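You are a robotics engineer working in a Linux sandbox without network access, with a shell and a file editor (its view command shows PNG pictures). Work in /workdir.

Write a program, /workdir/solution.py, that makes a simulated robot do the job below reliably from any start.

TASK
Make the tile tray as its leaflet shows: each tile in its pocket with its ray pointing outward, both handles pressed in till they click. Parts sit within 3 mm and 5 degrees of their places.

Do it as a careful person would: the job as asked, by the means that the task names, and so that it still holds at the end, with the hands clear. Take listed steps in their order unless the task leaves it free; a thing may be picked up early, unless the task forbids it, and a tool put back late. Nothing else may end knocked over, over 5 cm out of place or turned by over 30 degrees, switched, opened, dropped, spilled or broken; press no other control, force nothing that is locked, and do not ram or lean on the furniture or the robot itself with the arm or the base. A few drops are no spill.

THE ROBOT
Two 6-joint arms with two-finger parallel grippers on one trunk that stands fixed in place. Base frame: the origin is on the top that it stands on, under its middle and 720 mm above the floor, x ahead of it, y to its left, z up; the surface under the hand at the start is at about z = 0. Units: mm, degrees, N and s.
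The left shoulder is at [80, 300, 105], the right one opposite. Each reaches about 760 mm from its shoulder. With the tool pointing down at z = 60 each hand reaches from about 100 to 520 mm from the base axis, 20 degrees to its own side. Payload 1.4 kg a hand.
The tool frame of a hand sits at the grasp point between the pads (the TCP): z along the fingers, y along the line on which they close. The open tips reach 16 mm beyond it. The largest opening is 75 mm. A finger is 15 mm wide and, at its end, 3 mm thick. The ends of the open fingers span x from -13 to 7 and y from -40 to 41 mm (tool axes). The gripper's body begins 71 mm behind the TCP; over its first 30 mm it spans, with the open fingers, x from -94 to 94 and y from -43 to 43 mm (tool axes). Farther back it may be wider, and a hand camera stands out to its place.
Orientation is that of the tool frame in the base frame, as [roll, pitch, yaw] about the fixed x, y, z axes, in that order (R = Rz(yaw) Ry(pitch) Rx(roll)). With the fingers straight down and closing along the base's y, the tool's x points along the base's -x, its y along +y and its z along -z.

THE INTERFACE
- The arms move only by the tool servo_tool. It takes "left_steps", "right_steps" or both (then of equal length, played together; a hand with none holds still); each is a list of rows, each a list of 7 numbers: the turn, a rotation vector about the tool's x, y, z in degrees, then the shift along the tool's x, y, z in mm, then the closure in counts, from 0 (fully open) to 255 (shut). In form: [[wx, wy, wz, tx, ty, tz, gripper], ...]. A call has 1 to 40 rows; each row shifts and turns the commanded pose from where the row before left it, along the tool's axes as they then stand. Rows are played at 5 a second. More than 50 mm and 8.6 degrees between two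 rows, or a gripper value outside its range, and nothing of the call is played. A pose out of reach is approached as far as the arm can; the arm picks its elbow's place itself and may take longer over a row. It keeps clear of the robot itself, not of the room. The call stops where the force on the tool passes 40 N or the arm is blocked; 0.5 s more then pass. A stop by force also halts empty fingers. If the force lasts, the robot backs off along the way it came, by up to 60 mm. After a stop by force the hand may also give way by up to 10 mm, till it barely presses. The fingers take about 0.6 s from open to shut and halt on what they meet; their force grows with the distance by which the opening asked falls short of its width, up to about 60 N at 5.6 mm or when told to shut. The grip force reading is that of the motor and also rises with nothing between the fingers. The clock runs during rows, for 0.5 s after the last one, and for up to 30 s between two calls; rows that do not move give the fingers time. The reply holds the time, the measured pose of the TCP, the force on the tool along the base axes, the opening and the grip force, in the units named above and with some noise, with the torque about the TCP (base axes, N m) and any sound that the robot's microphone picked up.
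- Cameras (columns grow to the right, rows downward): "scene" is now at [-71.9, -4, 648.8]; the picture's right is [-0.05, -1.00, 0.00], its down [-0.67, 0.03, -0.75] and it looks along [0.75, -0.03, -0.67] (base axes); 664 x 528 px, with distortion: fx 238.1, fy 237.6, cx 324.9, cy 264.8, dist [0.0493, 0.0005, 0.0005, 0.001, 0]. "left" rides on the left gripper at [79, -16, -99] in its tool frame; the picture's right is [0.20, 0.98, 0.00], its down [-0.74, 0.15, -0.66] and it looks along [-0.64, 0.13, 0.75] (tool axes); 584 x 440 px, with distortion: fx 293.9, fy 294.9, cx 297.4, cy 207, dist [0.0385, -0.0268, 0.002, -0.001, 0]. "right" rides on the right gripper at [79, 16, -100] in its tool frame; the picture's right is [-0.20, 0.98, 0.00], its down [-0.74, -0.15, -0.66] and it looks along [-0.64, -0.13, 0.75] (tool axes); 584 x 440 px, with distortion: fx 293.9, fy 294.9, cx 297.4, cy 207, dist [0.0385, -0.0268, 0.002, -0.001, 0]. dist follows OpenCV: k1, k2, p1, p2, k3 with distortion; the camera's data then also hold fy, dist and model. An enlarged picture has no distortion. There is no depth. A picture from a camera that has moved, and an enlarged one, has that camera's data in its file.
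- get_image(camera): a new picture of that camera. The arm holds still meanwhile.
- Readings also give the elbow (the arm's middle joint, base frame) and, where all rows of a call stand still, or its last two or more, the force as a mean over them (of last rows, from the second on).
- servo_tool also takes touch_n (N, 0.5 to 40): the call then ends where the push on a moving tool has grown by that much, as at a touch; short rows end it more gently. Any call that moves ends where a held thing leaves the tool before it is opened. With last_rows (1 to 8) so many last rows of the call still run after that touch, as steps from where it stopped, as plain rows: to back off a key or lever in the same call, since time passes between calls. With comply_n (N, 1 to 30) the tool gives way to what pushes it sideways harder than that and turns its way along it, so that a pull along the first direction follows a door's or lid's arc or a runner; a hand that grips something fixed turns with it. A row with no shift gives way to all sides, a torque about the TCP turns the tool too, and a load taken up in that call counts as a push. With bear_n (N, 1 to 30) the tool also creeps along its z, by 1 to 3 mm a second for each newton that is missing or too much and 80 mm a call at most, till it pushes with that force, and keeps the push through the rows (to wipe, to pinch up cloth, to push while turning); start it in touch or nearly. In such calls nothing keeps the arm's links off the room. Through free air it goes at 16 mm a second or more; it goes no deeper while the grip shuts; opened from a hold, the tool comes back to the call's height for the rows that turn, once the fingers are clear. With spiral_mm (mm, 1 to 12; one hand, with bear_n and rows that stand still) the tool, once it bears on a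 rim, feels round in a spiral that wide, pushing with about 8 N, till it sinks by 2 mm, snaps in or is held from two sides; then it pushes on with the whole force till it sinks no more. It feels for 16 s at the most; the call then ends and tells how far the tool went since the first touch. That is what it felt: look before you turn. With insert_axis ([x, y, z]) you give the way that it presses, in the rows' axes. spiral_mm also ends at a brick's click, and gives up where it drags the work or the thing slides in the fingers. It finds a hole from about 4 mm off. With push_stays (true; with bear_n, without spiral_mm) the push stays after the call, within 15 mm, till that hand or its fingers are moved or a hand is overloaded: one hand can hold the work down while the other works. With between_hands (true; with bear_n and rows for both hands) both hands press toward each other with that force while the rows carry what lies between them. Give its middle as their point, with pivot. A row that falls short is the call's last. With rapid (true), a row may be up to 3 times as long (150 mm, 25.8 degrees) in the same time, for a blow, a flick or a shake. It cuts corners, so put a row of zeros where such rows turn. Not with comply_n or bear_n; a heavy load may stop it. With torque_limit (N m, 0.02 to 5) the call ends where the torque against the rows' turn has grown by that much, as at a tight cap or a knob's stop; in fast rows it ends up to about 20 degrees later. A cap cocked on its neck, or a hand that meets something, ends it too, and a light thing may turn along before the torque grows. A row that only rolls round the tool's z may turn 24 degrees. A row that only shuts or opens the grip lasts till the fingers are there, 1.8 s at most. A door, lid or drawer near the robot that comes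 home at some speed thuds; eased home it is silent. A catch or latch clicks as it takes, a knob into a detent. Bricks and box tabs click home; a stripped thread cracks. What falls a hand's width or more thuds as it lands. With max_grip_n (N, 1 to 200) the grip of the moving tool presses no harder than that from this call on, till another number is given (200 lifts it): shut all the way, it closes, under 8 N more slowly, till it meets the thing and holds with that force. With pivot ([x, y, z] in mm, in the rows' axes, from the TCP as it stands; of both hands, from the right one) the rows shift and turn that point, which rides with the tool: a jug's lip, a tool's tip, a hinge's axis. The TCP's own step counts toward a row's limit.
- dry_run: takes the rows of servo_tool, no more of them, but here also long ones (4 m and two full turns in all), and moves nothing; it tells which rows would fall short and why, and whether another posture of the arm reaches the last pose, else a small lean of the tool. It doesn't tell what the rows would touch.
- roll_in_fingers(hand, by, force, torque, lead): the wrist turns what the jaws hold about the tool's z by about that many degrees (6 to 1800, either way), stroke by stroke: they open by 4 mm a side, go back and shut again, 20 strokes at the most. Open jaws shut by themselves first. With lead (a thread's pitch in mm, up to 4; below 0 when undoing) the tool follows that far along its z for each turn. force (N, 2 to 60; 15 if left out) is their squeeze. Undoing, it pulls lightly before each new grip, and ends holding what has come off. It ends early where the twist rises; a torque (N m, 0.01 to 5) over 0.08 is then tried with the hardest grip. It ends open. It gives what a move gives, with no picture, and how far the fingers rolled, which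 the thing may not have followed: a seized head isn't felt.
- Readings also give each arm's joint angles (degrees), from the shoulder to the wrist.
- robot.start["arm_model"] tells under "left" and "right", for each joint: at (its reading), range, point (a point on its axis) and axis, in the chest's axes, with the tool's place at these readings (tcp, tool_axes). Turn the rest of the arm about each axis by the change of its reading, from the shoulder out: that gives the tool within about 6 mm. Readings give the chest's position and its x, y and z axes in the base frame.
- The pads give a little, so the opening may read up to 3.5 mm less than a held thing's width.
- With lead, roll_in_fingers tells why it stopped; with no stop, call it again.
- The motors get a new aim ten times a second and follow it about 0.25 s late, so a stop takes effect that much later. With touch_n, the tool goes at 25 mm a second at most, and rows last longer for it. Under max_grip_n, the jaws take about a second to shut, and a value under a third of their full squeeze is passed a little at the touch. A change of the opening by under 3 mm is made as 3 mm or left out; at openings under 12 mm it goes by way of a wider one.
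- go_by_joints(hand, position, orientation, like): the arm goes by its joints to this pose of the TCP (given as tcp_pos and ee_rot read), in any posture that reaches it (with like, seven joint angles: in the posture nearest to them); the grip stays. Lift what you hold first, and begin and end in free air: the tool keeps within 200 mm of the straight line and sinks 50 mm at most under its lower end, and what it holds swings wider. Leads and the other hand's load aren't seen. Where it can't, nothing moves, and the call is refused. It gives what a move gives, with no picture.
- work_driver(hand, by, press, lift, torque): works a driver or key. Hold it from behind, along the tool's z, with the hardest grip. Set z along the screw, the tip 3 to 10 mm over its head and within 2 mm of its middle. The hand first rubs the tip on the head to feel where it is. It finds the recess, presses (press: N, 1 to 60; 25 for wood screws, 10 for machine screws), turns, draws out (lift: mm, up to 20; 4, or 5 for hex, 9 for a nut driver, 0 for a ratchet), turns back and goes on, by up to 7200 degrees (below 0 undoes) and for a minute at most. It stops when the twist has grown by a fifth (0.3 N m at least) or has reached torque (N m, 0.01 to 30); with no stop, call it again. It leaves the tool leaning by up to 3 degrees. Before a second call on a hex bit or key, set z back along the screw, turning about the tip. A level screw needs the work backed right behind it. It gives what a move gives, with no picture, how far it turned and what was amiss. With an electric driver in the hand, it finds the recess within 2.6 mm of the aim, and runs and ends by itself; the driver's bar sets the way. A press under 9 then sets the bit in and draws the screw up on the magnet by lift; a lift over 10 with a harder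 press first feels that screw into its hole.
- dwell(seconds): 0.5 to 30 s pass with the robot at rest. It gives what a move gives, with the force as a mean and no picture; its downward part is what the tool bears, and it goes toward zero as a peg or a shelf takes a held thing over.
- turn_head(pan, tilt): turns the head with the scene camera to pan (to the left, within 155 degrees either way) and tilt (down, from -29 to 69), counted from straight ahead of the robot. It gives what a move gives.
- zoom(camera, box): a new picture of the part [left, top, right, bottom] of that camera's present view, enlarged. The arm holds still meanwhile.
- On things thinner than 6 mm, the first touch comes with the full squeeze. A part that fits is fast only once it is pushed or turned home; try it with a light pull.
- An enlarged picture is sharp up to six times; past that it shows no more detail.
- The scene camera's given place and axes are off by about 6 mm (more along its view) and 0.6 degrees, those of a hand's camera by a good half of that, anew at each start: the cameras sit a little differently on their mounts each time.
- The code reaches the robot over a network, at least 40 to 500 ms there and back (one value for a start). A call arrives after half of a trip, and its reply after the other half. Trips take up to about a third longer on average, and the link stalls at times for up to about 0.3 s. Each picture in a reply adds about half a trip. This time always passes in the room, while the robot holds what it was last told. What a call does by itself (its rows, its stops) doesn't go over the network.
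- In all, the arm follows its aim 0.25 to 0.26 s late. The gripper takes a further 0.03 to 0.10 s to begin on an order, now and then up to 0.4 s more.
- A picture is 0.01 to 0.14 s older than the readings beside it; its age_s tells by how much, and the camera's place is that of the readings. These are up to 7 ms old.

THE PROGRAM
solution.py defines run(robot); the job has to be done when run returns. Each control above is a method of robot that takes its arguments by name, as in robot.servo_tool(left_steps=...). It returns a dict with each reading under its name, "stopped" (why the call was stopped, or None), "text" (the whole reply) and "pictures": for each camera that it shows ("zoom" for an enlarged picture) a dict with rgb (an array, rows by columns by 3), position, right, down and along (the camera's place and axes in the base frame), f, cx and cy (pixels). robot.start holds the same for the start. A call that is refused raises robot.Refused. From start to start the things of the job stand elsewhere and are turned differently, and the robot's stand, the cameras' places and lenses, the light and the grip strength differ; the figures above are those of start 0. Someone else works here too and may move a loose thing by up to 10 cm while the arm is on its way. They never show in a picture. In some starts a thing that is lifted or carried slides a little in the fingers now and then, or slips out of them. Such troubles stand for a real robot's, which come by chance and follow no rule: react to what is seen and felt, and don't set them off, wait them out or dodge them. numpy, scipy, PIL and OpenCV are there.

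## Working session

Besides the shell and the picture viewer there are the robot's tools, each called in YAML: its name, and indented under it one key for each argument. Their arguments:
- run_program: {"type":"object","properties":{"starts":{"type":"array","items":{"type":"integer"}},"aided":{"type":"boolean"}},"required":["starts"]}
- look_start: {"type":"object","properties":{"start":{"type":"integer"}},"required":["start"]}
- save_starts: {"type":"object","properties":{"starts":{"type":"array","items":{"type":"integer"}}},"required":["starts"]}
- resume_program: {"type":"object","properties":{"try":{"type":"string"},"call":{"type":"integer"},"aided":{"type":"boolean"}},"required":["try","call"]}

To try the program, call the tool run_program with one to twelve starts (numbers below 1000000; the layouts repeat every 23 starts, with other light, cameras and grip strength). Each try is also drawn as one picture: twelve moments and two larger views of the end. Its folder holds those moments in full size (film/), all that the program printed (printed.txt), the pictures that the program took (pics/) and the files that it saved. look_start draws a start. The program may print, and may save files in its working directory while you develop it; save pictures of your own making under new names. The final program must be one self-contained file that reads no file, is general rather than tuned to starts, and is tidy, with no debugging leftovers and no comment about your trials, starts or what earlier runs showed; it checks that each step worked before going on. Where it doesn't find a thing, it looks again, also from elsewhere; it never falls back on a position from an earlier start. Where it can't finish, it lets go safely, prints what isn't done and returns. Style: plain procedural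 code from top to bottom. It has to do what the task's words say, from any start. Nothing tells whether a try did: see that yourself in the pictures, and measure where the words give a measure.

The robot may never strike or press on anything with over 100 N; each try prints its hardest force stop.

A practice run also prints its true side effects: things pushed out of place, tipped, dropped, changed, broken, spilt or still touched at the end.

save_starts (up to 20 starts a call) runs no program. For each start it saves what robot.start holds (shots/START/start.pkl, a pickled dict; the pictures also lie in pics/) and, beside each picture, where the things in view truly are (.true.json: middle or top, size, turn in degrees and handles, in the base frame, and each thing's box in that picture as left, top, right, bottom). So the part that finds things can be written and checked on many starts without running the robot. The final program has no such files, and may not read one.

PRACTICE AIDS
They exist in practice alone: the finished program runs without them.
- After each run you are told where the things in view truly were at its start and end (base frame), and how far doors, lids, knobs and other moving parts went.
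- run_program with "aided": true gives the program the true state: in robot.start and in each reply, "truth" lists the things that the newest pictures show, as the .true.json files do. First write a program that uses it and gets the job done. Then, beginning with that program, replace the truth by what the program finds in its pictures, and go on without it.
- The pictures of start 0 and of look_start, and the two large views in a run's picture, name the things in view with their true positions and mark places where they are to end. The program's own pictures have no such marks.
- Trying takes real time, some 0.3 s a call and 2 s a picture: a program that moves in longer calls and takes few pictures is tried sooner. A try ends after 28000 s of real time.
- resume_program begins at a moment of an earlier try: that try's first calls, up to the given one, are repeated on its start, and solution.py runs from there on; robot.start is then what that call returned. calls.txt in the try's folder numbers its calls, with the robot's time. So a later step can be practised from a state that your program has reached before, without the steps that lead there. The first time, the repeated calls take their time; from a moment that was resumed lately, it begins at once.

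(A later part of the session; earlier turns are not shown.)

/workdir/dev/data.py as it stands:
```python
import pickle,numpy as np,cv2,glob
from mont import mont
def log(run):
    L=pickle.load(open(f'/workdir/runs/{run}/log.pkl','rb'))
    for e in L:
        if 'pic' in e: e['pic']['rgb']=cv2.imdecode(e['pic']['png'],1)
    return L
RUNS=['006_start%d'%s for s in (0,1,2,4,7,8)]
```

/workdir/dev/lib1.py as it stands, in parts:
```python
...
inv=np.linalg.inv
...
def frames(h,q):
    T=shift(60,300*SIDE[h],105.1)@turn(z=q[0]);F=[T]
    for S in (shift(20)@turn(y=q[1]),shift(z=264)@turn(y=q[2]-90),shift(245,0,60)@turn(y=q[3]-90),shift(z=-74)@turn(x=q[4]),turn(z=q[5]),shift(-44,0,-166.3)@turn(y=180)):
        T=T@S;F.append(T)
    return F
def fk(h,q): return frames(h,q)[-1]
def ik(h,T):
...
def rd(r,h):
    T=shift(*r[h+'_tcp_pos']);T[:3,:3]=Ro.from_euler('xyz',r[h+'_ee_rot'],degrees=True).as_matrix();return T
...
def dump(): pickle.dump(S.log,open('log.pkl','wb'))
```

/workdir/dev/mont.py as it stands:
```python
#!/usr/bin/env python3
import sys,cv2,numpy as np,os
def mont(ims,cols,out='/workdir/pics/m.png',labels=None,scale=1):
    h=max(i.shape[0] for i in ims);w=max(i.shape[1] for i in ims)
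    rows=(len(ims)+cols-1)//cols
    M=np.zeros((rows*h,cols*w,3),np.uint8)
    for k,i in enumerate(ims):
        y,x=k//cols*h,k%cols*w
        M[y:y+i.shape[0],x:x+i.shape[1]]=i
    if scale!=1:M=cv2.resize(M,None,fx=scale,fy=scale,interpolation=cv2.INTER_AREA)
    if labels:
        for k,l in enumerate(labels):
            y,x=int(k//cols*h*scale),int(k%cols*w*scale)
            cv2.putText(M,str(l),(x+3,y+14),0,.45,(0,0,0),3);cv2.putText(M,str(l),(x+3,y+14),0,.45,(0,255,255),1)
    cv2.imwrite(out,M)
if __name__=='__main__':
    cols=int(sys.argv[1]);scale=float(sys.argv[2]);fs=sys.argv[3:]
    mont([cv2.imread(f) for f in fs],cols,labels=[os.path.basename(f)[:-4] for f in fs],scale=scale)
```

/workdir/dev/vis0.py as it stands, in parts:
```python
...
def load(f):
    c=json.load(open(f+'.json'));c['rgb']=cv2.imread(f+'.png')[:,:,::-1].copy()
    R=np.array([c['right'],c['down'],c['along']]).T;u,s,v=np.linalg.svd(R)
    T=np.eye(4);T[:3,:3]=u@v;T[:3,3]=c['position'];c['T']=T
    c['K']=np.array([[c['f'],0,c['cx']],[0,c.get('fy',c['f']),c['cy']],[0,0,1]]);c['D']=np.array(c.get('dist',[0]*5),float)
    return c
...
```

View /workdir/pics/m.png

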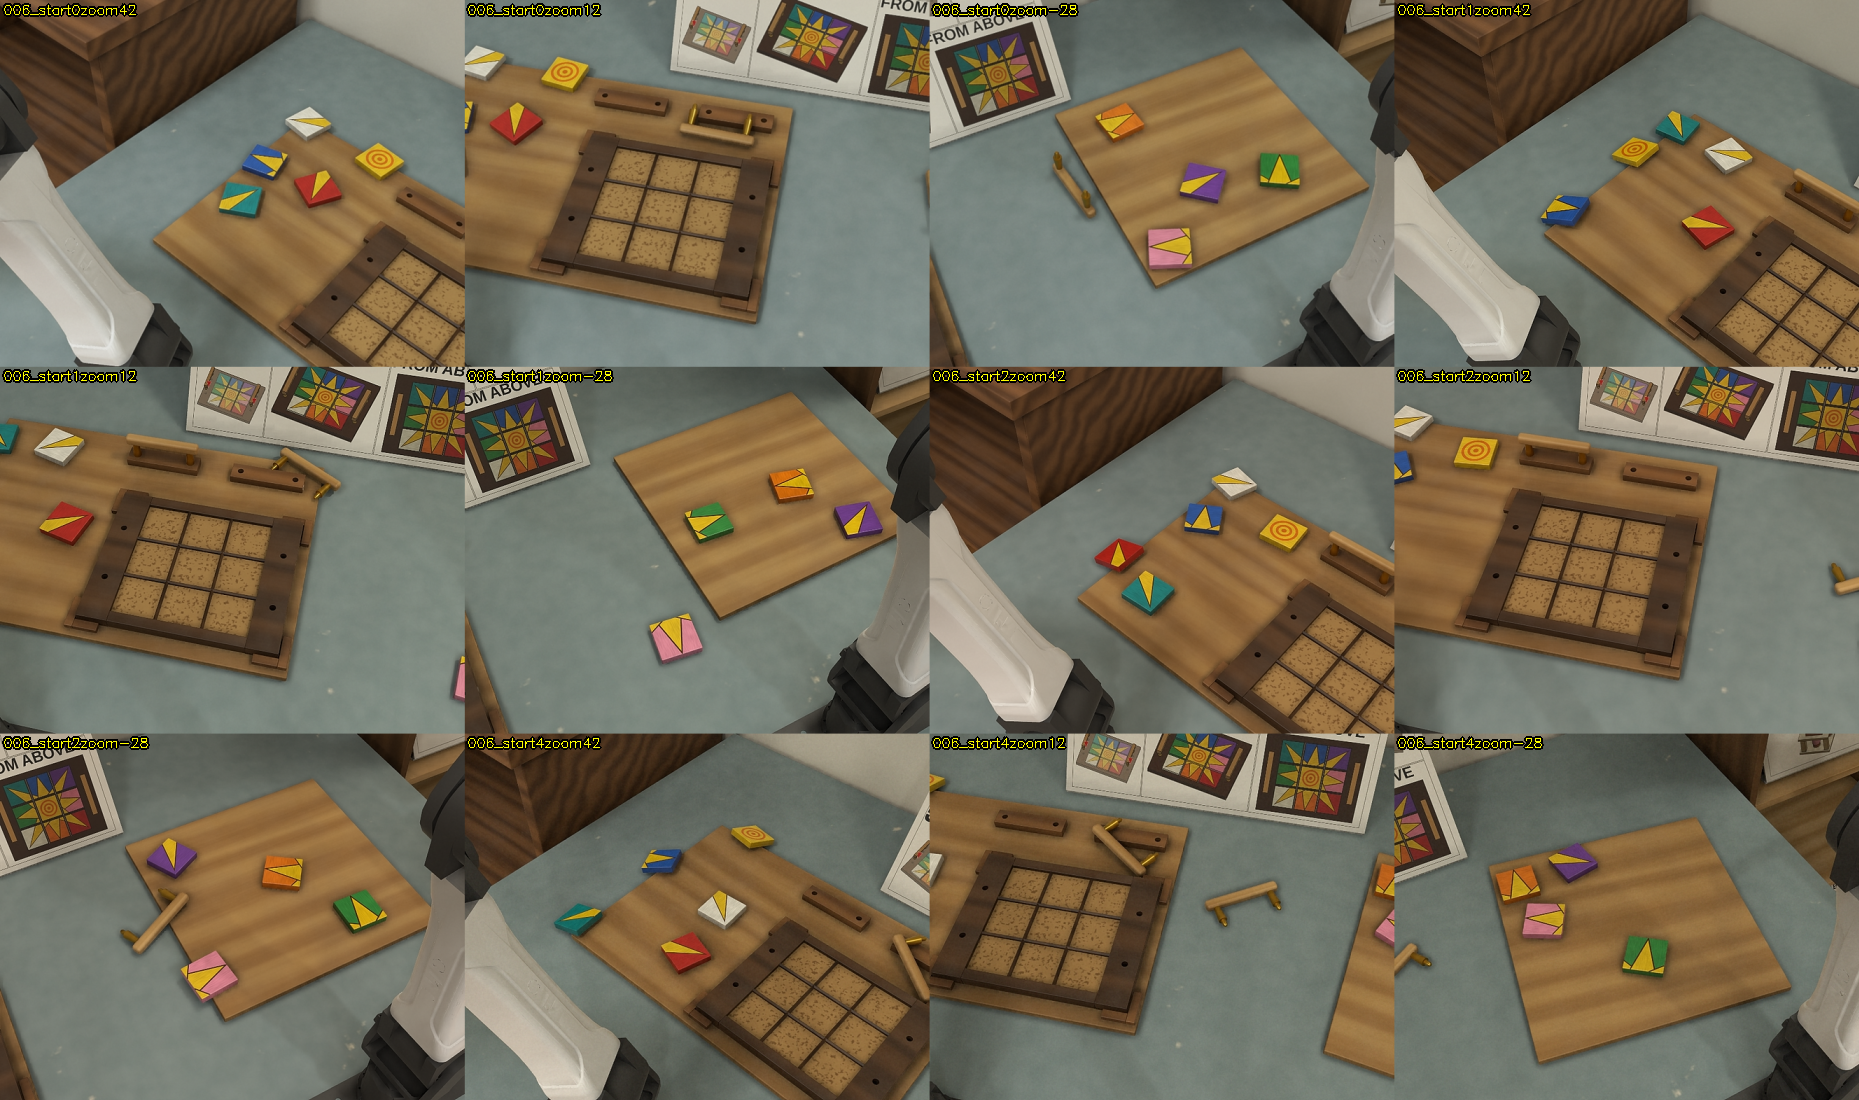

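View /workdir/pics/m2.png

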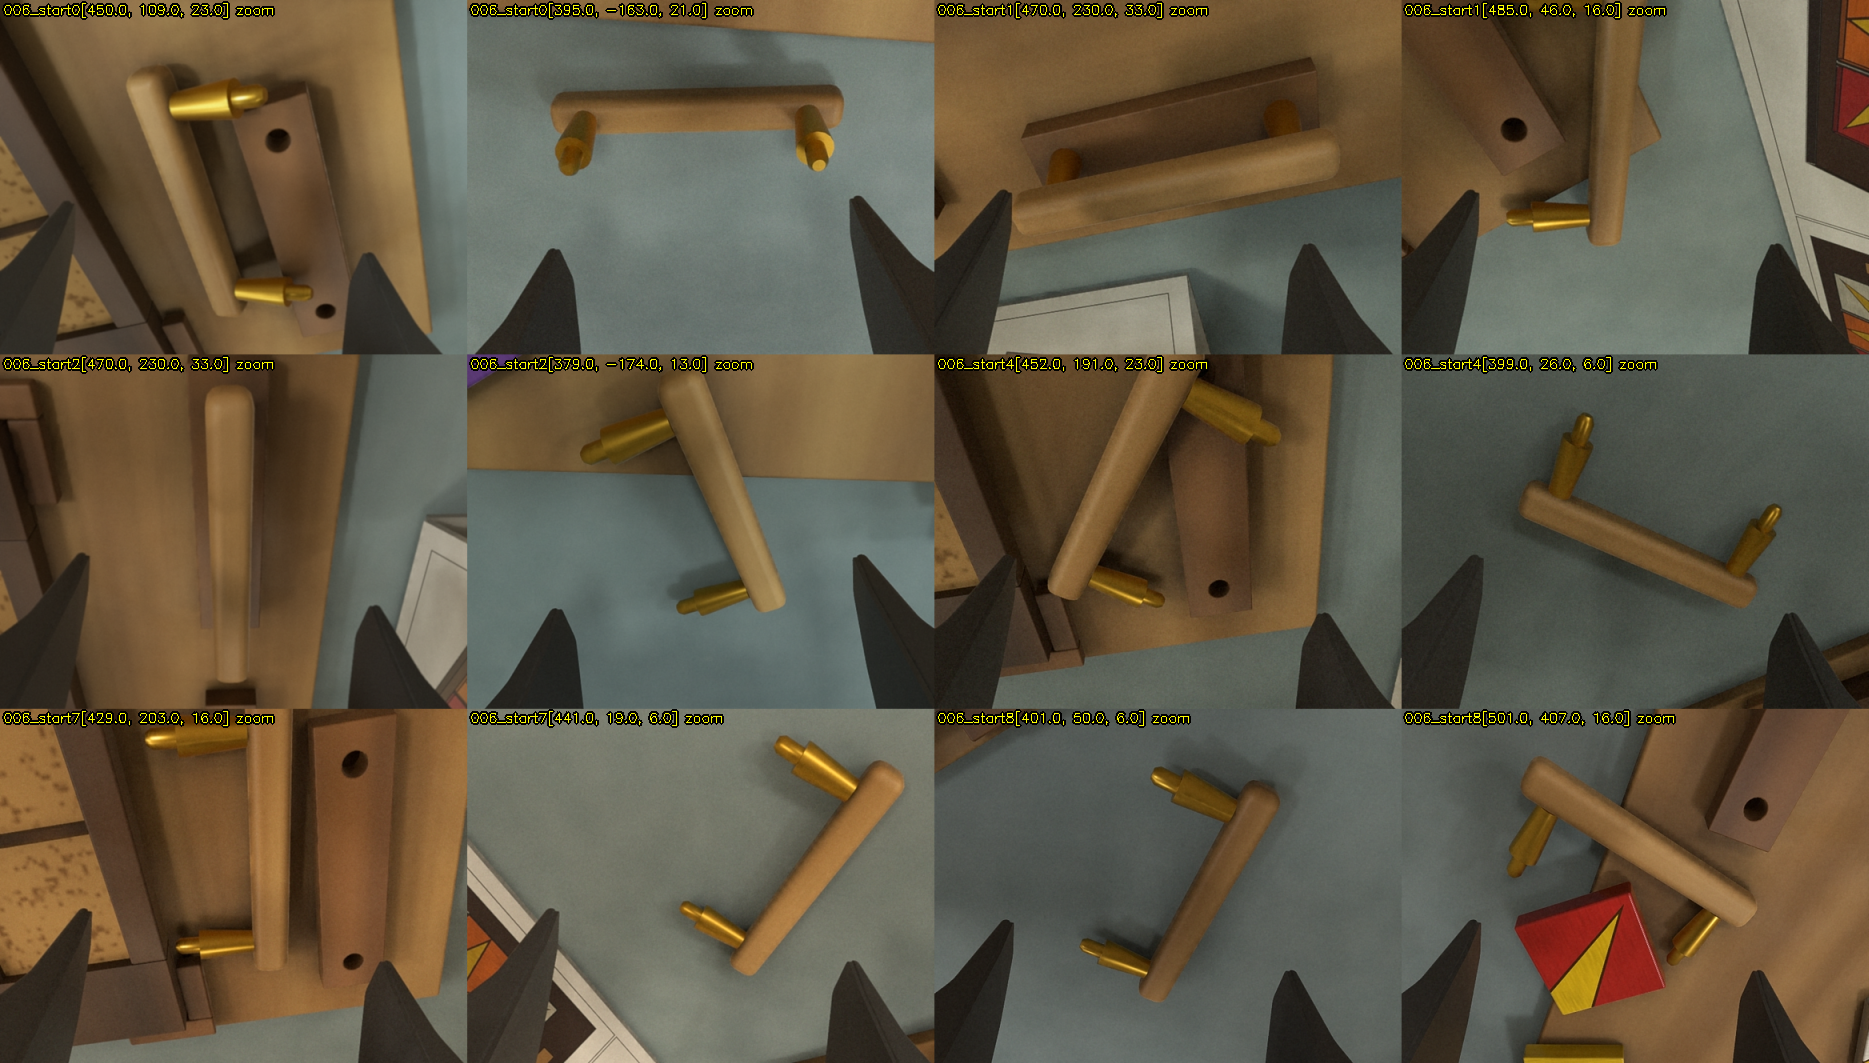

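```bash
cd /workdir/dev
cat > p1_geo.py <<'EOF'
import cv2
import numpy as np
from numpy.linalg import inv, norm
from scipy.optimize import least_squares
from scipy.spatial.transform import Rotation


def shift(x=0.0, y=0.0, z=0.0):
    T = np.eye(4)
    T[:3, 3] = x, y, z
    return T


def turn(x=0.0, y=0.0, z=0.0):
    """The rotation with this rotation vector, in degrees."""
    T = np.eye(4)
    T[:3, :3] = cv2.Rodrigues(np.radians([x, y, z], dtype=float))[0]
    return T


def rotvec(T):
    return Rotation.from_matrix(T[:3, :3]).as_rotvec(degrees=True)


def nudge(T, d):
    """T shifted by d[:3] and turned about its own origin by d[3:], along the base axes."""
    N = turn(*d[3:]) @ T
    N[:3, 3] = T[:3, 3] + d[:3]
    return N


def gap_to(A, B):
    """The nudge that takes A to B."""
    return np.r_[B[:3, 3] - A[:3, 3], rotvec(B @ inv(A))]


def apply(T, points):
    return np.asarray(points, float) @ T[:3, :3].T + T[:3, 3]
EOF
cat > p2_see.py <<'EOF'


def make_view(pic):
    pose = shift(*pic['position'])
    u, _, v = np.linalg.svd(np.array([pic['right'], pic['down'], pic['along']]).T)
    pose[:3, :3] = u @ v
    return dict(rgb=np.asarray(pic['rgb'], np.float32), pose=pose, dist=pic.get('dist', [0] * 5),
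                f=np.array([pic['f'], pic.get('fy', pic['f'])]), c=np.array([pic['cx'], pic['cy']]))


def project(view, points):
    P = apply(inv(view['pose']), points)
    depth = np.maximum(P[..., 2], 1.0)
    x, y = np.clip(P[..., 0] / depth, -2, 2), np.clip(P[..., 1] / depth, -2, 2)
    k1, k2, p1, p2 = view['dist'][:4]
    r = np.minimum(x * x + y * y, 2.0)
    s = 1 + k1 * r + k2 * r * r
    uv = np.stack([x * s + 2 * p1 * x * y + p2 * (r + 2 * x * x), y * s + p1 * (r + 2 * y * y) + 2 * p2 * x * y], -1)
    return uv * view['f'] + view['c']


def sample(image, uv):
    uv = np.ascontiguousarray(uv, np.float32)
    return cv2.remap(image, uv, None, cv2.INTER_LINEAR, borderMode=cv2.BORDER_REPLICATE)


def in_frame(view, uv, border=2):
    h, w = view['rgb'].shape[:2]
    return (uv[..., 0] > border) & (uv[..., 0] < w - 1 - border) & (uv[..., 1] > border) & (uv[..., 1] < h - 1 - border)


def strip(start, end, count, channel=0):
    """Outline samples along a prism between two cross-sections. Seen from the camera, the outside is to the right of the way from start to end."""
    start, end = (np.resize(np.array(s, float), (16, 3)) for s in (start, end))
    return [(start + (end - start) * s, end - start, channel) for s in (np.arange(count) + 0.5) / count]


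def outline(strips):
    return tuple(np.array(part) for part in zip(*strips))


def blocked(view, points, boxes):
    """Which points lie behind one of the boxes (pose, half size)."""
    hidden = np.zeros(len(points), bool)
    for pose, half in boxes:
        eye = apply(inv(pose), view['pose'][:3, 3])
        ray = apply(inv(pose), points) - eye + 1e-9
        a, b = (-np.array(half) - eye) / ray, (np.array(half) - eye) / ray
        near, far = np.minimum(a, b).max(1), np.maximum(a, b).min(1)
        hidden |= (near < far) & (near < 1) & (far > 0)
    return hidden


def silhouette(view, model, pose, boxes):
    """The visible outline points of a model: in its own frame, in the picture, their outward normals and channels."""
    sections, ways, channel = model
    uv = project(view, apply(pose, sections))
    along = project(view, apply(pose, sections.mean(1) + 0.01 * ways.mean(1))) - project(view, apply(pose, sections.mean(1)))
    pick = np.arange(len(uv)), (uv[..., 1] * along[:, :1] - uv[..., 0] * along[:, 1:]).argmax(1)
    points, uv = sections[pick], uv[pick]
    along = project(view, apply(pose, points + 0.01 * ways[pick])) - uv
    normal = along[:, ::-1] * [-1, 1] / (norm(along, axis=1, keepdims=True) + 1e-9)
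    seen = in_frame(view, uv, 4) & ~blocked(view, apply(pose, points), boxes)
    if 'hidden' in view:
        seen &= sample(view['hidden'], uv[None])[0] == 0
    return points[seen], uv[seen], normal[seen], channel[seen]


def find_edges(images, uv, normal, channel, reach):
    """For each outline point: how far along its normal the nearest strong edge lies (pixels), and its strength."""
    steps = np.arange(-int(reach) - 2, int(reach) + 3)
    slope = np.zeros((len(uv), len(steps) - 2))
    for k in np.unique(channel):
        mine = channel == k
        profile = sample(images[k], uv[mine, None] + steps[:, None] * normal[mine, None])
        drop = profile[:, :-2] - profile[:, 2:]
        slope[mine] = norm(drop, axis=2) if drop.ndim == 3 else drop
    peak = (slope[:, 1:-1] >= slope[:, :-2]) & (slope[:, 1:-1] > slope[:, 2:])
    best = (peak * np.maximum(slope[:, 1:-1], 0) / (1 + (steps[2:-2] / reach) ** 2)).argmax(1)
    a, b, c = (slope[np.arange(len(uv)), best + i] for i in range(3))
    found = peak[np.arange(len(uv)), best] & (b > 0)
    return steps[best + 2] + found * 0.5 * (c - a) / np.maximum(2 * b - a - c, 1e-6), b * found


def fit(views, model, pose, reaches, spread=(10, 10, 10, 5, 5, 5), boxes=lambda pose: ()):
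    """Move a model's outline onto the edges of the views, given as (view, feature images).

    Returns the pose, the share of outline points that lie on an edge, and the pose's standard deviations."""
    guess, prior = pose, np.diag(1 / np.array(spread, float) ** 2)
    for reach in reaches:
        rows, misses, weights, widths = [], [], [], []
        for view, images in views:
            points, uv, normal, channel = silhouette(view, model, pose, boxes(pose))
            if len(points) < 4:
                continue
            scale = view['f'][0] / norm(apply(pose, points) - view['pose'][:3, 3], axis=1).mean()
            width = max(reach * scale, 1.5)
            miss, strength = find_edges(images, uv, normal, channel, width)
            rows.append(np.array([((project(view, apply(nudge(pose, d), points)) - uv) * normal).sum(1)
                                  for d in np.eye(6) * 0.01]).T * 100)
            misses.append(miss)
            weights.append(np.clip(strength, 0, 1) ** 2)
            widths.append(np.full(len(miss), width))
        if not rows:
            return guess, 0.0, np.array(spread, float)
        J, miss, weight, width = (np.concatenate(v) for v in (rows, misses, weights, widths))
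        step = np.zeros(6)
        for tight in (1.0, 0.5, 0.3, 0.3):
            w = weight / (1 + ((miss - J @ step) / (tight * width)) ** 2) ** 2 / (0.5 * width) ** 2
            H = J.T @ (J * w[:, None]) + prior
            step = np.linalg.solve(H, J.T @ (w * miss) + prior @ gap_to(pose, guess))
        pose = nudge(pose, step)
    share = np.mean((np.abs(miss - J @ step) < 0.6 * width) & (weight > 0.2))
    return pose, share, np.sqrt(np.diag(inv(H)))


def slide(view, images, model, pose, reach, boxes=()):
    """The pose shifted across the view, by up to reach mm, to where its outline meets the most edges."""
    points, uv, normal, channel = silhouette(view, model, pose, boxes)
    if len(points) < 4:
        return pose
    depth = apply(inv(view['pose']), apply(pose, points))[:, 2].mean()
    pixel = view['f'][0] / depth
    grid = np.stack(np.meshgrid(*[np.arange(-reach, reach + 1, 1.5)] * 2), -1).reshape(-1, 2)
    score = np.zeros(len(grid))
    for k in np.unique(channel):
        soft = cv2.GaussianBlur(images[k], (0, 0), max(0.8 * pixel, 0.7))
        at, way = uv[channel == k] + grid[:, None] * pixel, normal[channel == k] * max(1.2 * pixel, 1)
        drop = sample(soft, at - way) - sample(soft, at + way)
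        score += np.clip(norm(drop, axis=2) if drop.ndim == 3 else drop, -1.5, 1.5).sum(1)
    return shift(*(view['pose'][:3, :2] @ grid[score.argmax()])) @ pose
EOF
cat > t_tray.py <<'EOF'
exec(open('p1_geo.py').read());exec(open('p2_see.py').read())
from data import *
np.set_printoptions(precision=2,suppress=True,linewidth=200)
def tray_model(floor=-4,ridge=-1,eave=-2.5,hole=3.3,div=1.5,pitch=26.5,inner=78,hx=36,hy=98):
    s=[]
    for k in range(4):
        Q=turn(z=90*k);far,wide=(91,114) if k%2==0 else (114,91)
        def run(sec,y0,y1,n,ch=0): return strip(apply(Q,[(x,y0,z) for x,z in sec]),apply(Q,[(x,y1,z) for x,z in sec]),n,ch)
        s+=run([(far,0),(far,-14)],-wide+34,wide-34,24)
        for c in (-53,0,53):
            s+=run([(inner,0),(inner,floor)],c+22,c-22,7)
            s+=run([(pitch+div,floor),(pitch+div,eave),(pitch,ridge)],c-22,c+22,7)
            s+=run([(pitch-div,floor),(pitch-div,eave),(pitch,ridge)],c+22,c-22,7)
    for x in(-hx,hx):
        for y in(-hy,hy):
            for a in range(0,360,36):
                Q=shift(x,y)@turn(z=a);s+=strip(apply(Q,[(hole,-1,0)]),apply(Q,[(hole,1,0)]),1)
    return outline(s)
def darkness(v):
    g=cv2.GaussianBlur(v['rgb'][...,:2].mean(2),(0,0),.7)
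    return -g/(cv2.GaussianBlur(g,(0,0),6)+10)*6
def fingers(v):
    rgb=cv2.GaussianBlur(v['rgb'],(0,0),1.5);m=((rgb.max(2)-rgb.min(2))<.22*rgb.max(2)+2)&(rgb.max(2)<100)
    m=cv2.morphologyEx(m.astype(np.uint8),cv2.MORPH_OPEN,np.ones((5,5)))
    n,l=cv2.connectedComponents(m);m=np.isin(l,np.unique(l[-1][l[-1]>0]))
    return cv2.dilate(m.astype(np.uint8),np.ones((11,11)))
def draw(v,model,pose,boxes=()):
    im=np.clip(v['rgb'],0,255).astype(np.uint8)[:,:,::-1].copy()
    p,uv,n,ch=silhouette(v,model,pose,boxes)
    for a in uv: cv2.circle(im,tuple((a*16).astype(int)),10,(0,255,0),-1,cv2.LINE_AA,4)
    return im
if __name__=='__main__':
    M=tray_model();out=[];ims=[]
    for r in RUNS:
        L=log(r);tr=[t for e in L for t in e['truth'] if t['name']=='tray frame'][0]['centre'];T0=shift(tr[0],tr[1],24)
        for e in L:
            if e['tag']!='tray':continue
            v=make_view(e['pic']);v['hidden']=fingers(v);im=[darkness(v)]
            T=slide(v,im,M,T0,20)
            T,share,sd=fit([(v,im)],M,T,(8,6,4,3,2,1.5,1,1))
            out.append(dict(run=r,T=T,T0=T0,view=v,read=e['read'],share=share))
            if r in RUNS[:2]: print(r,gap_to(T0,T),'%.2f'%share,sd[:3],e['read']['left_joint angles'])
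            ims.append(draw(v,M,T))
    pickle.dump(out,open('trayfits.pkl','wb'));mont(ims[::11],4,scale=.8);print(np.sort([o['share'] for o in out])[:8])
EOF
time python3 t_tray.py
```

```text
006_start0 [ -0.13 -13.9    3.02  -1.84  -2.97  -0.99] 0.91 [0.07 0.11 0.19] [28.4, 1.0, 0.0, 108.8, 69.6, 89.9, -72.4]
006_start0 [  3.22 -12.75   1.81  -1.92  -3.02  -0.57] 0.59 [0.1  0.1  0.18] [28.2, 4.9, 0.0, 110.4, 64.4, 89.9, 66.6]
006_start0 [  1.24 -15.47  -2.5   -2.09  -2.57  -0.86] 0.73 [0.09 0.11 0.17] [34.4, 19.9, 0.0, 91.3, 68.4, 90.0, 53.0]
006_start0 [ -1.07 -13.68   2.6   -2.25  -2.4   -0.74] 0.79 [0.08 0.11 0.15] [33.4, 4.8, 0.0, 111.4, 64.5, 90.1, -38.1]
006_start0 [-4.18  2.59  1.33 -3.12 -1.96 -0.86] 0.40 [0.11 0.37 0.24] [48.1, 3.5, 0.0, 114.7, 62.5, 89.9, -59.5]
006_start0 [  0.97 -13.83  -2.84  -2.08  -2.05  -0.49] 0.86 [0.09 0.09 0.18] [33.5, 24.6, 0.0, 80.2, 74.9, 90.1, -3.6]
006_start0 [ 2.49 -9.57 -3.85 -1.26 -3.16 -0.53] 0.73 [0.09 0.12 0.28] [20.5, 24.5, 0.0, 86.7, 68.2, 90.1, 7.9]
006_start0 [  0.64 -12.8    3.64  -1.74  -3.05  -1.13] 0.68 [0.1  0.09 0.13] [22.5, 0.7, 0.0, 118.6, 61.3, 90.1, 3.3]
006_start0 [ 2.99 -9.74 -0.53 -1.43 -2.91 -0.67] 0.75 [0.09 0.08 0.17] [20.3, 12.2, 0.0, 97.4, 69.9, 90.2, 22.6]
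006_start0 [ -3.33 -17.83   3.22  -2.66  -2.02  -1.02] 0.66 [0.09 0.07 0.1 ] [39.9, 5.4, 0.0, 114.8, 60.6, 89.8, -7.5]
006_start0 [ 1.72 -8.83 -0.8  -1.08 -3.02 -0.57] 0.77 [0.09 0.08 0.14] [18.8, 13.4, 0.0, 102.8, 63.2, 90.2, 18.5]
006_start0 [  0.63 -13.13  -2.51  -1.77  -2.42  -0.97] 0.79 [0.11 0.09 0.17] [26.6, 23.4, 0.0, 84.1, 72.2, 89.9, 2.7]
006_start0 [  3.4  -11.27   3.77  -1.48  -3.1   -0.56] 0.73 [0.14 0.07 0.13] [22.1, -0.4, 0.0, 112.9, 68.2, 90.0, 35.3]
006_start0 [ -3.47 -16.     4.53  -2.5   -2.43  -1.  ] 0.82 [0.08 0.1  0.11] [37.5, -1.7, 0.0, 121.6, 60.6, 89.8, -61.0]
006_start1 [-1.46 14.19 -2.51  2.62  2.05  0.85] 0.82 [0.08 0.11 0.15] [28.5, 1.2, 0.0, 108.6, 69.9, 89.8, -72.3]
006_start1 [ 0.32  6.75 -1.87  2.02  2.69  1.39] 0.61 [0.1  0.1  0.16] [28.2, 5.1, 0.0, 110.2, 64.3, 89.9, 66.7]
006_start1 [-2.    5.67  3.17  2.31  2.39  1.04] 0.64 [0.07 0.12 0.15] [34.3, 19.8, 0.0, 91.4, 68.5, 89.9, 52.9]
006_start1 [-0.54 13.27 -0.72  2.58  2.33  1.06] 0.69 [0.08 0.1  0.15] [33.3, 4.5, 0.0, 111.5, 64.3, 90.1, -38.2]
006_start1 [2.96 5.77 1.98 2.63 1.06 0.89] 0.30 [0.12 0.38 0.2 ] [48.4, 3.3, 0.0, 114.6, 62.4, 89.9, -59.4]
006_start1 [-4.18 10.39  4.78  2.38  2.19  1.32] 0.77 [0.1  0.11 0.24] [33.4, 24.1, 0.0, 80.8, 74.8, 90.0, -3.6]
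006_start1 [-3.4   3.97  3.37  2.06  3.09  1.19] 0.75 [0.09 0.12 0.25] [20.5, 24.8, 0.0, 87.1, 68.1, 90.1, 8.2]
006_start1 [-2.22  7.33 -4.29  1.82  3.01  0.66] 0.67 [0.08 0.08 0.14] [22.6, 0.9, 0.0, 118.2, 61.1, 90.1, 3.4]
006_start1 [-3.27  7.12  0.4   1.96  3.62  1.38] 0.73 [0.09 0.08 0.14] [20.6, 12.8, 0.0, 96.9, 70.0, 90.1, 22.5]
006_start1 [-0.02 10.41  0.14  2.49  2.09  0.61] 0.72 [0.09 0.06 0.11] [39.9, 4.6, 0.0, 115.2, 60.5, 89.8, -7.2]
006_start1 [-2.35  5.1  -0.77  2.14  3.1   1.4 ] 0.74 [0.08 0.08 0.16] [18.8, 13.4, 0.0, 102.8, 63.4, 90.2, 18.4]
006_start1 [-5.31  6.63  4.    2.18  2.76  0.81] 0.82 [0.1  0.12 0.2 ] [26.7, 23.4, 0.0, 84.1, 72.4, 90.0, 2.8]
006_start1 [-1.59  8.47 -3.72  1.88  3.13  1.29] 0.76 [0.1  0.07 0.13] [22.4, -0.8, 0.0, 113.4, 67.9, 90.1, 35.5]
006_start1 [ 1.24 13.84 -1.86  2.64  1.8   0.89] 0.66 [0.09 0.09 0.14] [37.6, -2.0, 0.0, 121.3, 60.7, 89.9, -60.9]
[0.3  0.32 0.4  0.44 0.45 0.47 0.48 0.5 ]
real	0m8.449s
user	0m7.640s
sys	0m1.026s
```

View /workdir/pics/m.png

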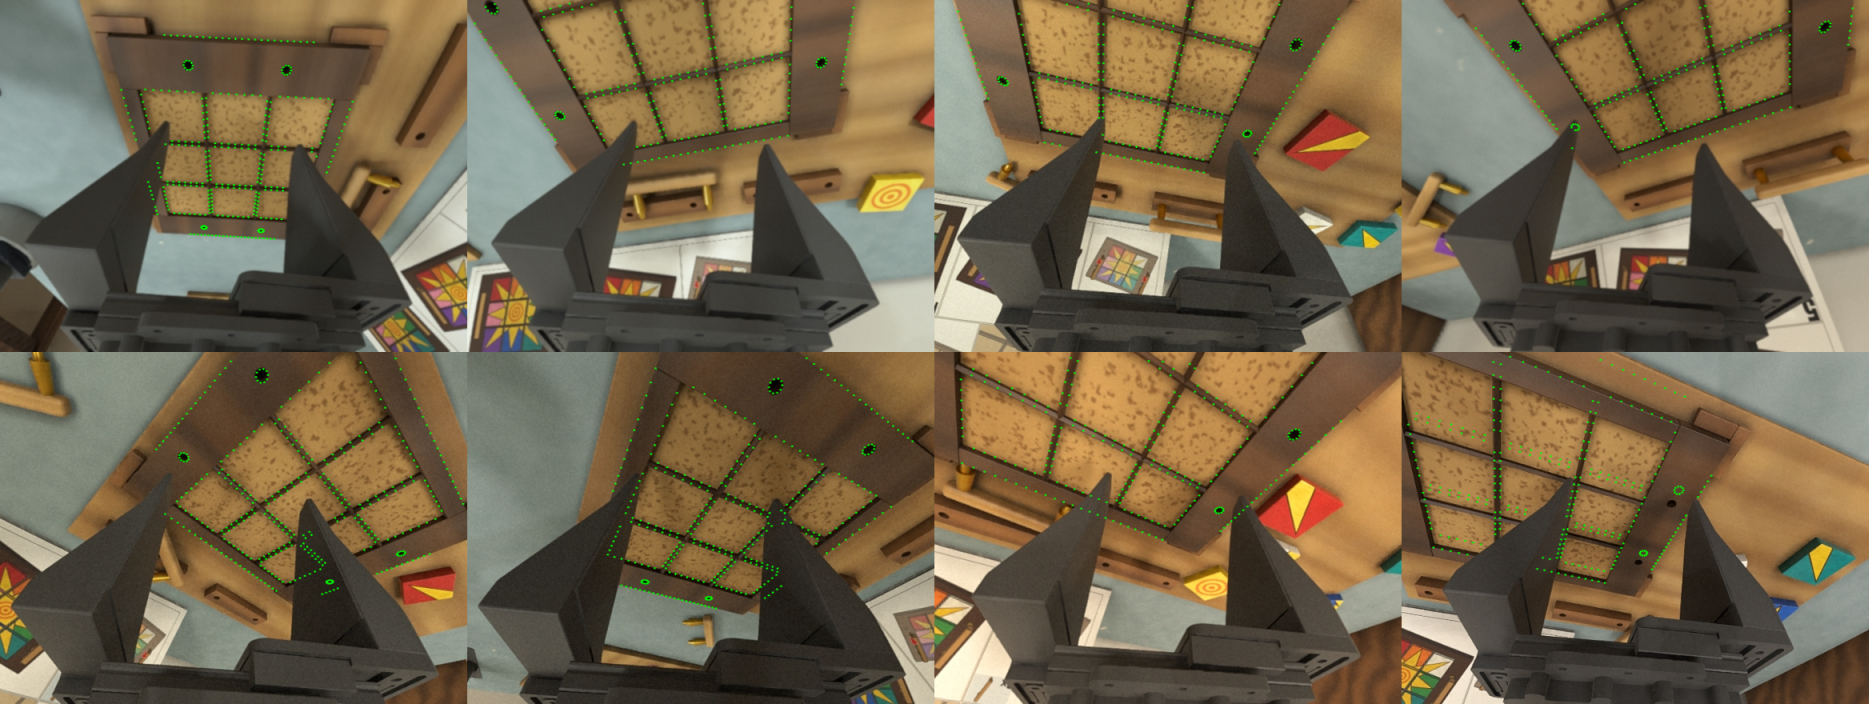

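```bash
cd /workdir/dev; cat > t_geo.py <<'EOF'
from t_tray import *
O=pickle.load(open('trayfits.pkl','rb'));O=[o for o in O if o['share']>.55][::2]
names='floor ridge eave hole div pitch inner hx hy'.split();p=np.array([-4,-1,-2.5,3.3,1.5,26.5,78,36,98.])
def sil_all(v,M,T,idx=None):
    sections,ways,ch=M
    uv=project(v,apply(T,sections));al=project(v,apply(T,sections.mean(1)+.01*ways.mean(1)))-project(v,apply(T,sections.mean(1)))
    k=(uv[...,1]*al[:,:1]-uv[...,0]*al[:,1:]).argmax(1);uv=uv[np.arange(len(k)),k]
    return uv,al[:,::-1]*[-1,1]/norm(al,axis=1,keepdims=True)
for it in range(3):
    M=tray_model(*p);Ms=[tray_model(*(p+d*.05)) for d in np.eye(len(p))]
    H=np.eye(len(p))*1;g=np.zeros(len(p));sh=[]
    for o in O:
        v=o['view'];im=[darkness(v)];o['T'],share,sd=fit([(v,im)],M,o['T'],(2,1.5,1,1));T=o['T'];sh.append(share)
        uv,n=sil_all(v,M,T);ok=in_frame(v,uv,4)&(sample(v['hidden'],uv[None])[0]==0)
        miss,st=find_edges(im,uv,n,M[2],3)
        w=np.clip(st,0,1)**2*ok/(1+(miss/.8)**2)**2
        Jp=np.array([((sil_all(v,m,T)[0]-uv)*n).sum(1)/.05 for m in Ms]).T
        Jx=np.array([((sil_all(v,M,nudge(T,d*.01))[0]-uv)*n).sum(1)/.01 for d in np.eye(6)]).T
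        sw=np.sqrt(w)[:,None];A=Jx*sw;P=lambda B:B-A@np.linalg.lstsq(A,B,rcond=None)[0]
        B=P(Jp*sw);H+=B.T@B;g+=B.T@P(miss[:,None]*sw)[:,0]
    p+=np.linalg.solve(H,g);print(dict(zip(names,np.round(p,2).tolist())),np.mean(sh))
EOF
python3 t_geo.py
```

```text
{'floor': -4.46, 'ridge': -0.6, 'eave': -2.12, 'hole': 3.37, 'div': 1.62, 'pitch': 26.51, 'inner': 77.94, 'hx': 36.07, 'hy': 98.09} 0.7101867057922415
{'floor': -4.57, 'ridge': -0.42, 'eave': -2.01, 'hole': 3.4, 'div': 1.67, 'pitch': 26.52, 'inner': 77.92, 'hx': 36.08, 'hy': 98.12} 0.8494076233696118
{'floor': -4.59, 'ridge': -0.31, 'eave': -1.97, 'hole': 3.41, 'div': 1.69, 'pitch': 26.52, 'inner': 77.91, 'hx': 36.08, 'hy': 98.13} 0.8680273482053383
```

```bash
cd /workdir/dev; cat > t_hid.py <<'EOF'
from t_tray import *
import lib1 as K
O=pickle.load(open('trayfits.pkl','rb'))
for r in RUNS:
    oo=[o for o in O if o['run']==r and o['share']>.55]
    qs=[K.ik('left',K.rd(o['read'],'left')) for o in oo]
    X=inv(K.rd(oo[0]['read'],'left'))@oo[0]['view']['pose']
    X=np.mean([inv(K.rd(o['read'],'left'))@o['view']['pose'] for o in oo],0)
    if r==RUNS[0]: print(np.round(X,4).tolist())
    meas=[o['T0']@inv(o['T'])@o['view']['pose']@inv(X) for o in oo]
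    def res(x):
        out=[]
        for q,m in zip(qs,meas):
            G=K.fk('left',q+x[:6])@nudge(np.eye(4),x[6:12]);G=shift(*x[12:15])@G
            out.append(gap_to(G,m))
        return np.array(out)
    s=least_squares(lambda x:np.r_[(res(x)/[.5,.5,.5,.15,.15,.15]).ravel(),x/np.r_[[2]*6,[3]*3,[.4]*3,[1]*3]],np.zeros(15))
    print(r,len(oo),s.x,'rms',res(s.x).std(0))
    if r==RUNS[1]:print(np.c_[res(s.x),qs])
EOF
python3 t_hid.py
```

```text
[[0.2031, -0.7379, -0.6436, 79.2249], [0.9792, 0.1534, 0.1331, -16.4903], [0.0005, -0.6572, 0.7537, -99.813], [0.0, 0.0, 0.0, 1.0]]
006_start0 13 [ 0.44  0.22  0.54  2.34  0.36  0.32  0.68  1.37 -1.56 -0.03  0.17 -0.03 10.66  1.51  0.1 ] rms [0.58 1.06 0.65 0.16 0.26 0.2 ]
006_start1 13 [-0.12 -0.83  2.   -4.15 -0.85 -0.92 -2.57  2.32 -4.89  0.02 -0.46  0.01 -8.44 -1.67  0.31] rms [0.67 0.84 0.92 0.19 0.18 0.19]
[[ -0.2    0.03  -0.09  -0.13   0.1    0.03 -28.5    1.19 108.6   69.83  -0.19 -72.29]
 [ -0.19  -0.32   0.55  -0.16   0.03  -0.16 -28.2    5.05 110.21  64.24  -0.11  66.7 ]
 [  0.17   1.26  -0.87  -0.12   0.13  -0.16 -34.34  19.82  91.44  68.53  -0.04  52.94]
 [ -0.99  -1.06  -0.04   0.13  -0.17   0.   -33.3    4.53 111.49  64.21   0.05 -38.2 ]
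 [ -0.33  -0.36  -1.45   0.19   0.14  -0.16 -33.38  24.06  80.78  74.76  -0.03  -3.62]
 [  0.36   1.47  -0.62  -0.1   -0.13  -0.   -20.42  24.81  87.12  68.09   0.1    8.12]
 [ -0.26  -0.69   1.67   0.25  -0.07   0.33 -22.5    0.86 118.24  61.11   0.09   3.4 ]
 [ -1.46   0.12   0.5   -0.1   -0.58  -0.1  -20.53  12.81  96.92  70.     0.11  22.43]
 [ -0.25  -0.57  -0.83   0.35  -0.05   0.2  -39.95   4.67 115.2   60.46  -0.16  -7.15]
 [  0.91   0.2    0.76  -0.35  -0.09  -0.25 -18.72  13.36 102.89  63.37   0.13  18.42]
 [  0.99   1.14  -1.16   0.08  -0.04   0.32 -26.68  23.4   84.2   72.3    0.     2.78]
 [ -0.93  -1.33   1.32  -0.01  -0.16  -0.21 -22.31  -0.79 113.43  67.78   0.07  35.51]
 [  0.07  -0.31   0.33   0.2    0.04   0.18 -37.65  -1.98 121.36  60.7   -0.05 -60.85]]
006_start2 13 [-0.15 -0.57  1.18 -1.58  0.54  2.11  1.54 -0.44 -6.02 -0.04 -0.16 -0.08 -1.71  0.45  0.65] rms [0.61 0.52 0.48 0.11 0.1  0.16]
006_start4 14 [ 0.21 -0.66  1.9  -4.17 -0.46 -0.04 -3.35 -0.17 -1.72  0.59  0.71  0.   -7.9  -0.88 -0.03] rms [0.49 0.64 0.67 0.2  0.27 0.22]
006_start7 13 [-0.2  -0.96  2.   -4.32  0.51 -0.79 -0.75 -2.29 -5.84 -0.18 -0.06  0.06 -8.4  -1.19  0.4 ] rms [0.48 0.8  0.73 0.3  0.21 0.23]
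006_start8 7 [ 0.33  0.37 -0.9   1.92  0.19  1.47  7.51  2.23 -2.49  0.28  0.21 -0.09  3.32  0.09  0.22] rms [0.51 0.8  0.44 0.27 0.32 0.22]
```

```bash
cd /workdir/dev; sed -i 's/def tray_model(floor=-4,ridge=-1,eave=-2.5,hole=3.3,div=1.5,pitch=26.5,inner=78,hx=36,hy=98)/def tray_model(floor=-4.6,ridge=-.3,eave=-2,hole=3.4,div=1.7,pitch=26.5,inner=77.9,hx=36.05,hy=98.1)/' t_tray.py; python3 t_tray.py | tail -1; cat > t_hid.py <<'EOF'
from t_tray import *
import lib1 as K
O=pickle.load(open('trayfits.pkl','rb'))
def fk2(q,x):
    F=K.frames('left',q+x[:6])
    return F[3]@shift(*x[15:18])@inv(F[3])@F[-1]@nudge(np.eye(4),x[6:12])
for pr in (np.r_[[2]*6,[3]*3,[.4]*3,[.3]*3,[.001]*3],np.r_[[2]*6,[3]*3,[.4]*3,[.3]*3,[10]*3]):
  for r in RUNS:
    oo=[o for o in O if o['run']==r and o['share']>.6]
    qs=[K.ik('left',K.rd(o['read'],'left')) for o in oo]
    X=np.mean([inv(K.rd(o['read'],'left'))@o['view']['pose'] for o in oo],0)
    meas=[o['T0']@inv(o['T'])@o['view']['pose']@inv(X) for o in oo]
    def res(x): return np.array([gap_to(shift(*x[12:15])@fk2(q,x),m) for q,m in zip(qs,meas)])
    s=least_squares(lambda x:np.r_[(res(x)/[.5,.5,.5,.15,.15,.15]).ravel(),x/pr],np.zeros(18))
    print(r[4:],len(oo),s.x[:12],s.x[15:],'rms',res(s.x).std(0))
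EOF
python3 t_hid.py
```

```text
[0.37 0.43 0.48 0.48 0.53 0.53 0.57 0.58]
start0 13 [ 1.25  1.56 -1.19  2.67  0.58 -0.44  1.    0.98 -1.01  0.03  0.22  0.  ] [0. 0. 0.] rms [0.71 2.17 1.58 0.14 0.17 0.18]
start1 13 [-0.94 -1.76  3.12 -4.19 -0.89 -0.09 -2.8   2.67 -5.14 -0.14 -0.62 -0.03] [-0. -0.  0.] rms [0.59 1.65 1.45 0.17 0.11 0.15]
start2 13 [-0.3  -0.8   1.27 -1.35  0.63  2.26  1.68 -0.26 -5.68 -0.02 -0.28 -0.09] [-0. -0.  0.] rms [0.54 0.54 0.51 0.07 0.07 0.14]
start4 14 [-0.2  -1.68  3.78 -4.89 -0.44  0.32 -3.65  0.17 -4.74  0.42  0.42 -0.02] [-0. -0.  0.] rms [0.69 1.23 1.17 0.12 0.1  0.19]
start7 14 [ -0.76  -2.01   4.29  -5.47   0.65  -0.27  -1.24  -1.66 -10.96  -0.21  -0.26   0.03] [-0. -0.  0.] rms [0.62 1.34 1.21 0.17 0.12 0.19]
start8 8 [ 0.48  0.96 -1.61  2.07  0.16  1.31  7.97  1.89 -1.64  0.23  0.09 -0.08] [ 0. -0.  0.] rms [0.42 1.32 0.5  0.11 0.1  0.2 ]
start0 13 [-0.18 -0.45  1.99  1.77  0.44  0.94  1.26  1.   -1.49 -0.01  0.01 -0.05] [12.6   9.11  3.28] rms [0.77 1.84 0.24 0.09 0.14 0.17]
start1 13 [ 0.61 -0.11  0.02 -2.91 -0.89 -1.58 -2.87  2.58  0.24 -0.08 -0.46  0.03] [-11.18  -9.44   0.94] rms [0.46 1.12 0.72 0.13 0.12 0.15]
start2 13 [-0.11 -0.28  0.62 -1.29  0.62  2.08  1.55 -0.29 -0.67 -0.02 -0.23 -0.08] [-3.25 -1.19  5.02] rms [0.53 0.54 0.28 0.07 0.07 0.14]
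start4 14 [ 0.15 -0.12 -0.32 -2.52 -0.45 -0.01 -4.04  0.11  1.03  0.42  0.54 -0.  ] [-11.97  -1.83  -4.24] rms [0.34 1.3  0.2  0.1  0.1  0.19]
start7 14 [-0.24 -0.43  0.46 -3.39  0.62 -0.76 -1.58 -1.7   0.94 -0.19 -0.13  0.05] [-11.85  -2.97   3.2 ] rms [0.48 1.36 0.3  0.16 0.13 0.19]
start8 8 [ 1.1  -0.16  0.02  1.57  0.2   0.71  8.14  1.94 -0.92  0.24  0.07 -0.06] [ 5.86 -2.99  3.37] rms [0.43 1.32 0.18 0.11 0.1  0.2 ]
```

```bash
cd /workdir/dev
cat > t_fing.py <<'EOF'
from t_tray import *
import lib1 as K
def finger_model(gap,xt=-5.5,th=2.2,out=.17,slant=1.05,splay=0.,zt=16,corner=1.,out2=.2):
    s=[]
    for side in (1,-1):
        def P(x,y,z): return (x,side*(gap/2+y),z)
        def add(a,b,n):
            s.extend(strip(a,b,n) if side==1 else strip(b,a,n))
        sec=lambda z:[P(7,th+out*(16-z),z)]
        add(sec(14.5),sec(-2),14)
        add([P(7-corner,0,zt),P(7-corner,th,zt)],[P(7-corner,0,zt),P(7-corner,th,zt)],0)
        add([P(xt+1.5,0,zt)],[P(5.5,0,zt)],8)
        add([P(xt-slant*20,splay*20,-4)],[P(xt-slant*1.5,splay*1.5,14.5)],14)
        add([P(7-corner,.5,zt-.3)],[P(7-corner,th-.5,zt-.3)],3)
    return outline(s)
V=[]
for r in RUNS+['005_start6']:
    L=log(r)
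    for h in ('left','right'):
        vs=[]
        for e in L:
            if e['cam']==h and e['box']:
                v=make_view(e['pic']);v['pose']=inv(K.rd(e['read'],h))@v['pose'];vs.append(v)
        pose=np.mean([v['pose'] for v in vs],0);v=dict(vs[0],pose=pose,rgb=np.median([v['rgb'] for v in vs],0).astype(np.float32));V.append((r,h,v,vs))
def dark2(v):
    g=cv2.GaussianBlur(v['rgb'].max(2),(0,0),1);return -g/(cv2.GaussianBlur(g,(0,0),8)+10)*10
if __name__=='__main__':
    names='xt th out slant splay corner'.split();p=np.array([-5.5,2.2,.17,1.05,0,1.]);mk=lambda p:finger_model(74.9,**dict(zip(names,p)))
    Ts=[np.eye(4)]*len(V);SP=(4,4,4,.05,.05,.05)
    for it in range(6):
        M=mk(p);H=np.diag(1/np.array([2,1,.2,.3,.1,1])**2);g=np.zeros(len(p));sh=[]
        for i,(r,h,v,vs) in enumerate(V):
            im=[dark2(v)]
            if it==0: Ts[i]=slide(v,im,M,Ts[i],9)
            T,share,sd=fit([(v,im)],M,Ts[i],(3,2,1.5,1,.6,.6) if it<2 else (1,.6,.5),SP);Ts[i]=T;sh.append(share)
            pts,uv,n,ch=silhouette(v,M,T,())
            if len(uv)!=len(M[0]):continue
            miss,st=find_edges(im,uv,n,ch,5);w=np.clip(st,0,1)**2/(1+(miss/1.5)**2)**2
            Jp=np.array([((project(v,apply(T,mk(p+d*.01)[0][:,0]))-uv)*n).sum(1)/.01 for d in np.eye(len(p))]).T
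            Jx=np.array([((project(v,apply(nudge(T,d*.01),pts))-uv)*n).sum(1)/.01 for d in np.eye(6)[:3]]).T
            sw=np.sqrt(w)[:,None];A=Jx*sw;P=lambda B:B-A@np.linalg.lstsq(A,B,rcond=None)[0]
            B=P(Jp*sw);H+=B.T@B;g+=B.T@P(miss[:,None]*sw)[:,0]
        p+=np.linalg.solve(H,g);print(dict(zip(names,np.round(p,3).tolist())),np.mean(sh))
    for (r,h,v,vs),T,s in zip(V,Ts,sh):print(r,h,T[:3,3],'%.2f'%s)
    print(np.mean([T[:3,3] for T in Ts],0))
    ims=[]
    for i in (0,1,6):
        im=draw(V[i][2],M,Ts[i]);ims.append(cv2.resize((255*(im[200:]/255.)**.6).astype(np.uint8),None,fx=2,fy=2))
    mont(ims,1)
EOF
python3 t_fing.py
```

```text
{'xt': -5.5, 'th': 2.2, 'out': 0.17, 'slant': 1.05, 'splay': 0.0, 'corner': 1.0} 0.34067607371076136
{'xt': -5.5, 'th': 2.2, 'out': 0.17, 'slant': 1.05, 'splay': 0.0, 'corner': 1.0} 0.37623955788858593
{'xt': -5.5, 'th': 2.2, 'out': 0.17, 'slant': 1.05, 'splay': 0.0, 'corner': 1.0} 0.3630089963452037
{'xt': -5.5, 'th': 2.2, 'out': 0.17, 'slant': 1.05, 'splay': 0.0, 'corner': 1.0} 0.3650340315570215
{'xt': -5.5, 'th': 2.2, 'out': 0.17, 'slant': 1.05, 'splay': 0.0, 'corner': 1.0} 0.3592899386472091
{'xt': -5.5, 'th': 2.2, 'out': 0.17, 'slant': 1.05, 'splay': 0.0, 'corner': 1.0} 0.37961842942379825
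006_start0 left [-3.48  1.02  3.11] 0.38
006_start0 right [-1.12 -0.83  0.37] 0.29
006_start1 left [-0.15  1.5   2.51] 0.35
006_start1 right [-2.98 -3.48  0.03] 0.56
006_start2 left [-1.79  1.76  1.65] 0.38
006_start2 right [-2.19 -0.01  0.62] 0.40
006_start4 left [-0.49  4.1  -4.23] 0.39
006_start4 right [-5.65  0.97 -1.52] 0.26
006_start7 left [-2.12  5.65  1.66] 0.39
006_start7 right [-4.06  1.95 -3.12] 0.46
006_start8 left [-7.3   0.3  -6.44] 0.33
006_start8 right [-3.34 -5.31 -1.89] 0.28
005_start6 left [-5.6   9.04 -3.45] 0.36
005_start6 right [-3.32  0.38 -1.56] 0.47
[-3.11  1.22 -0.88]
```

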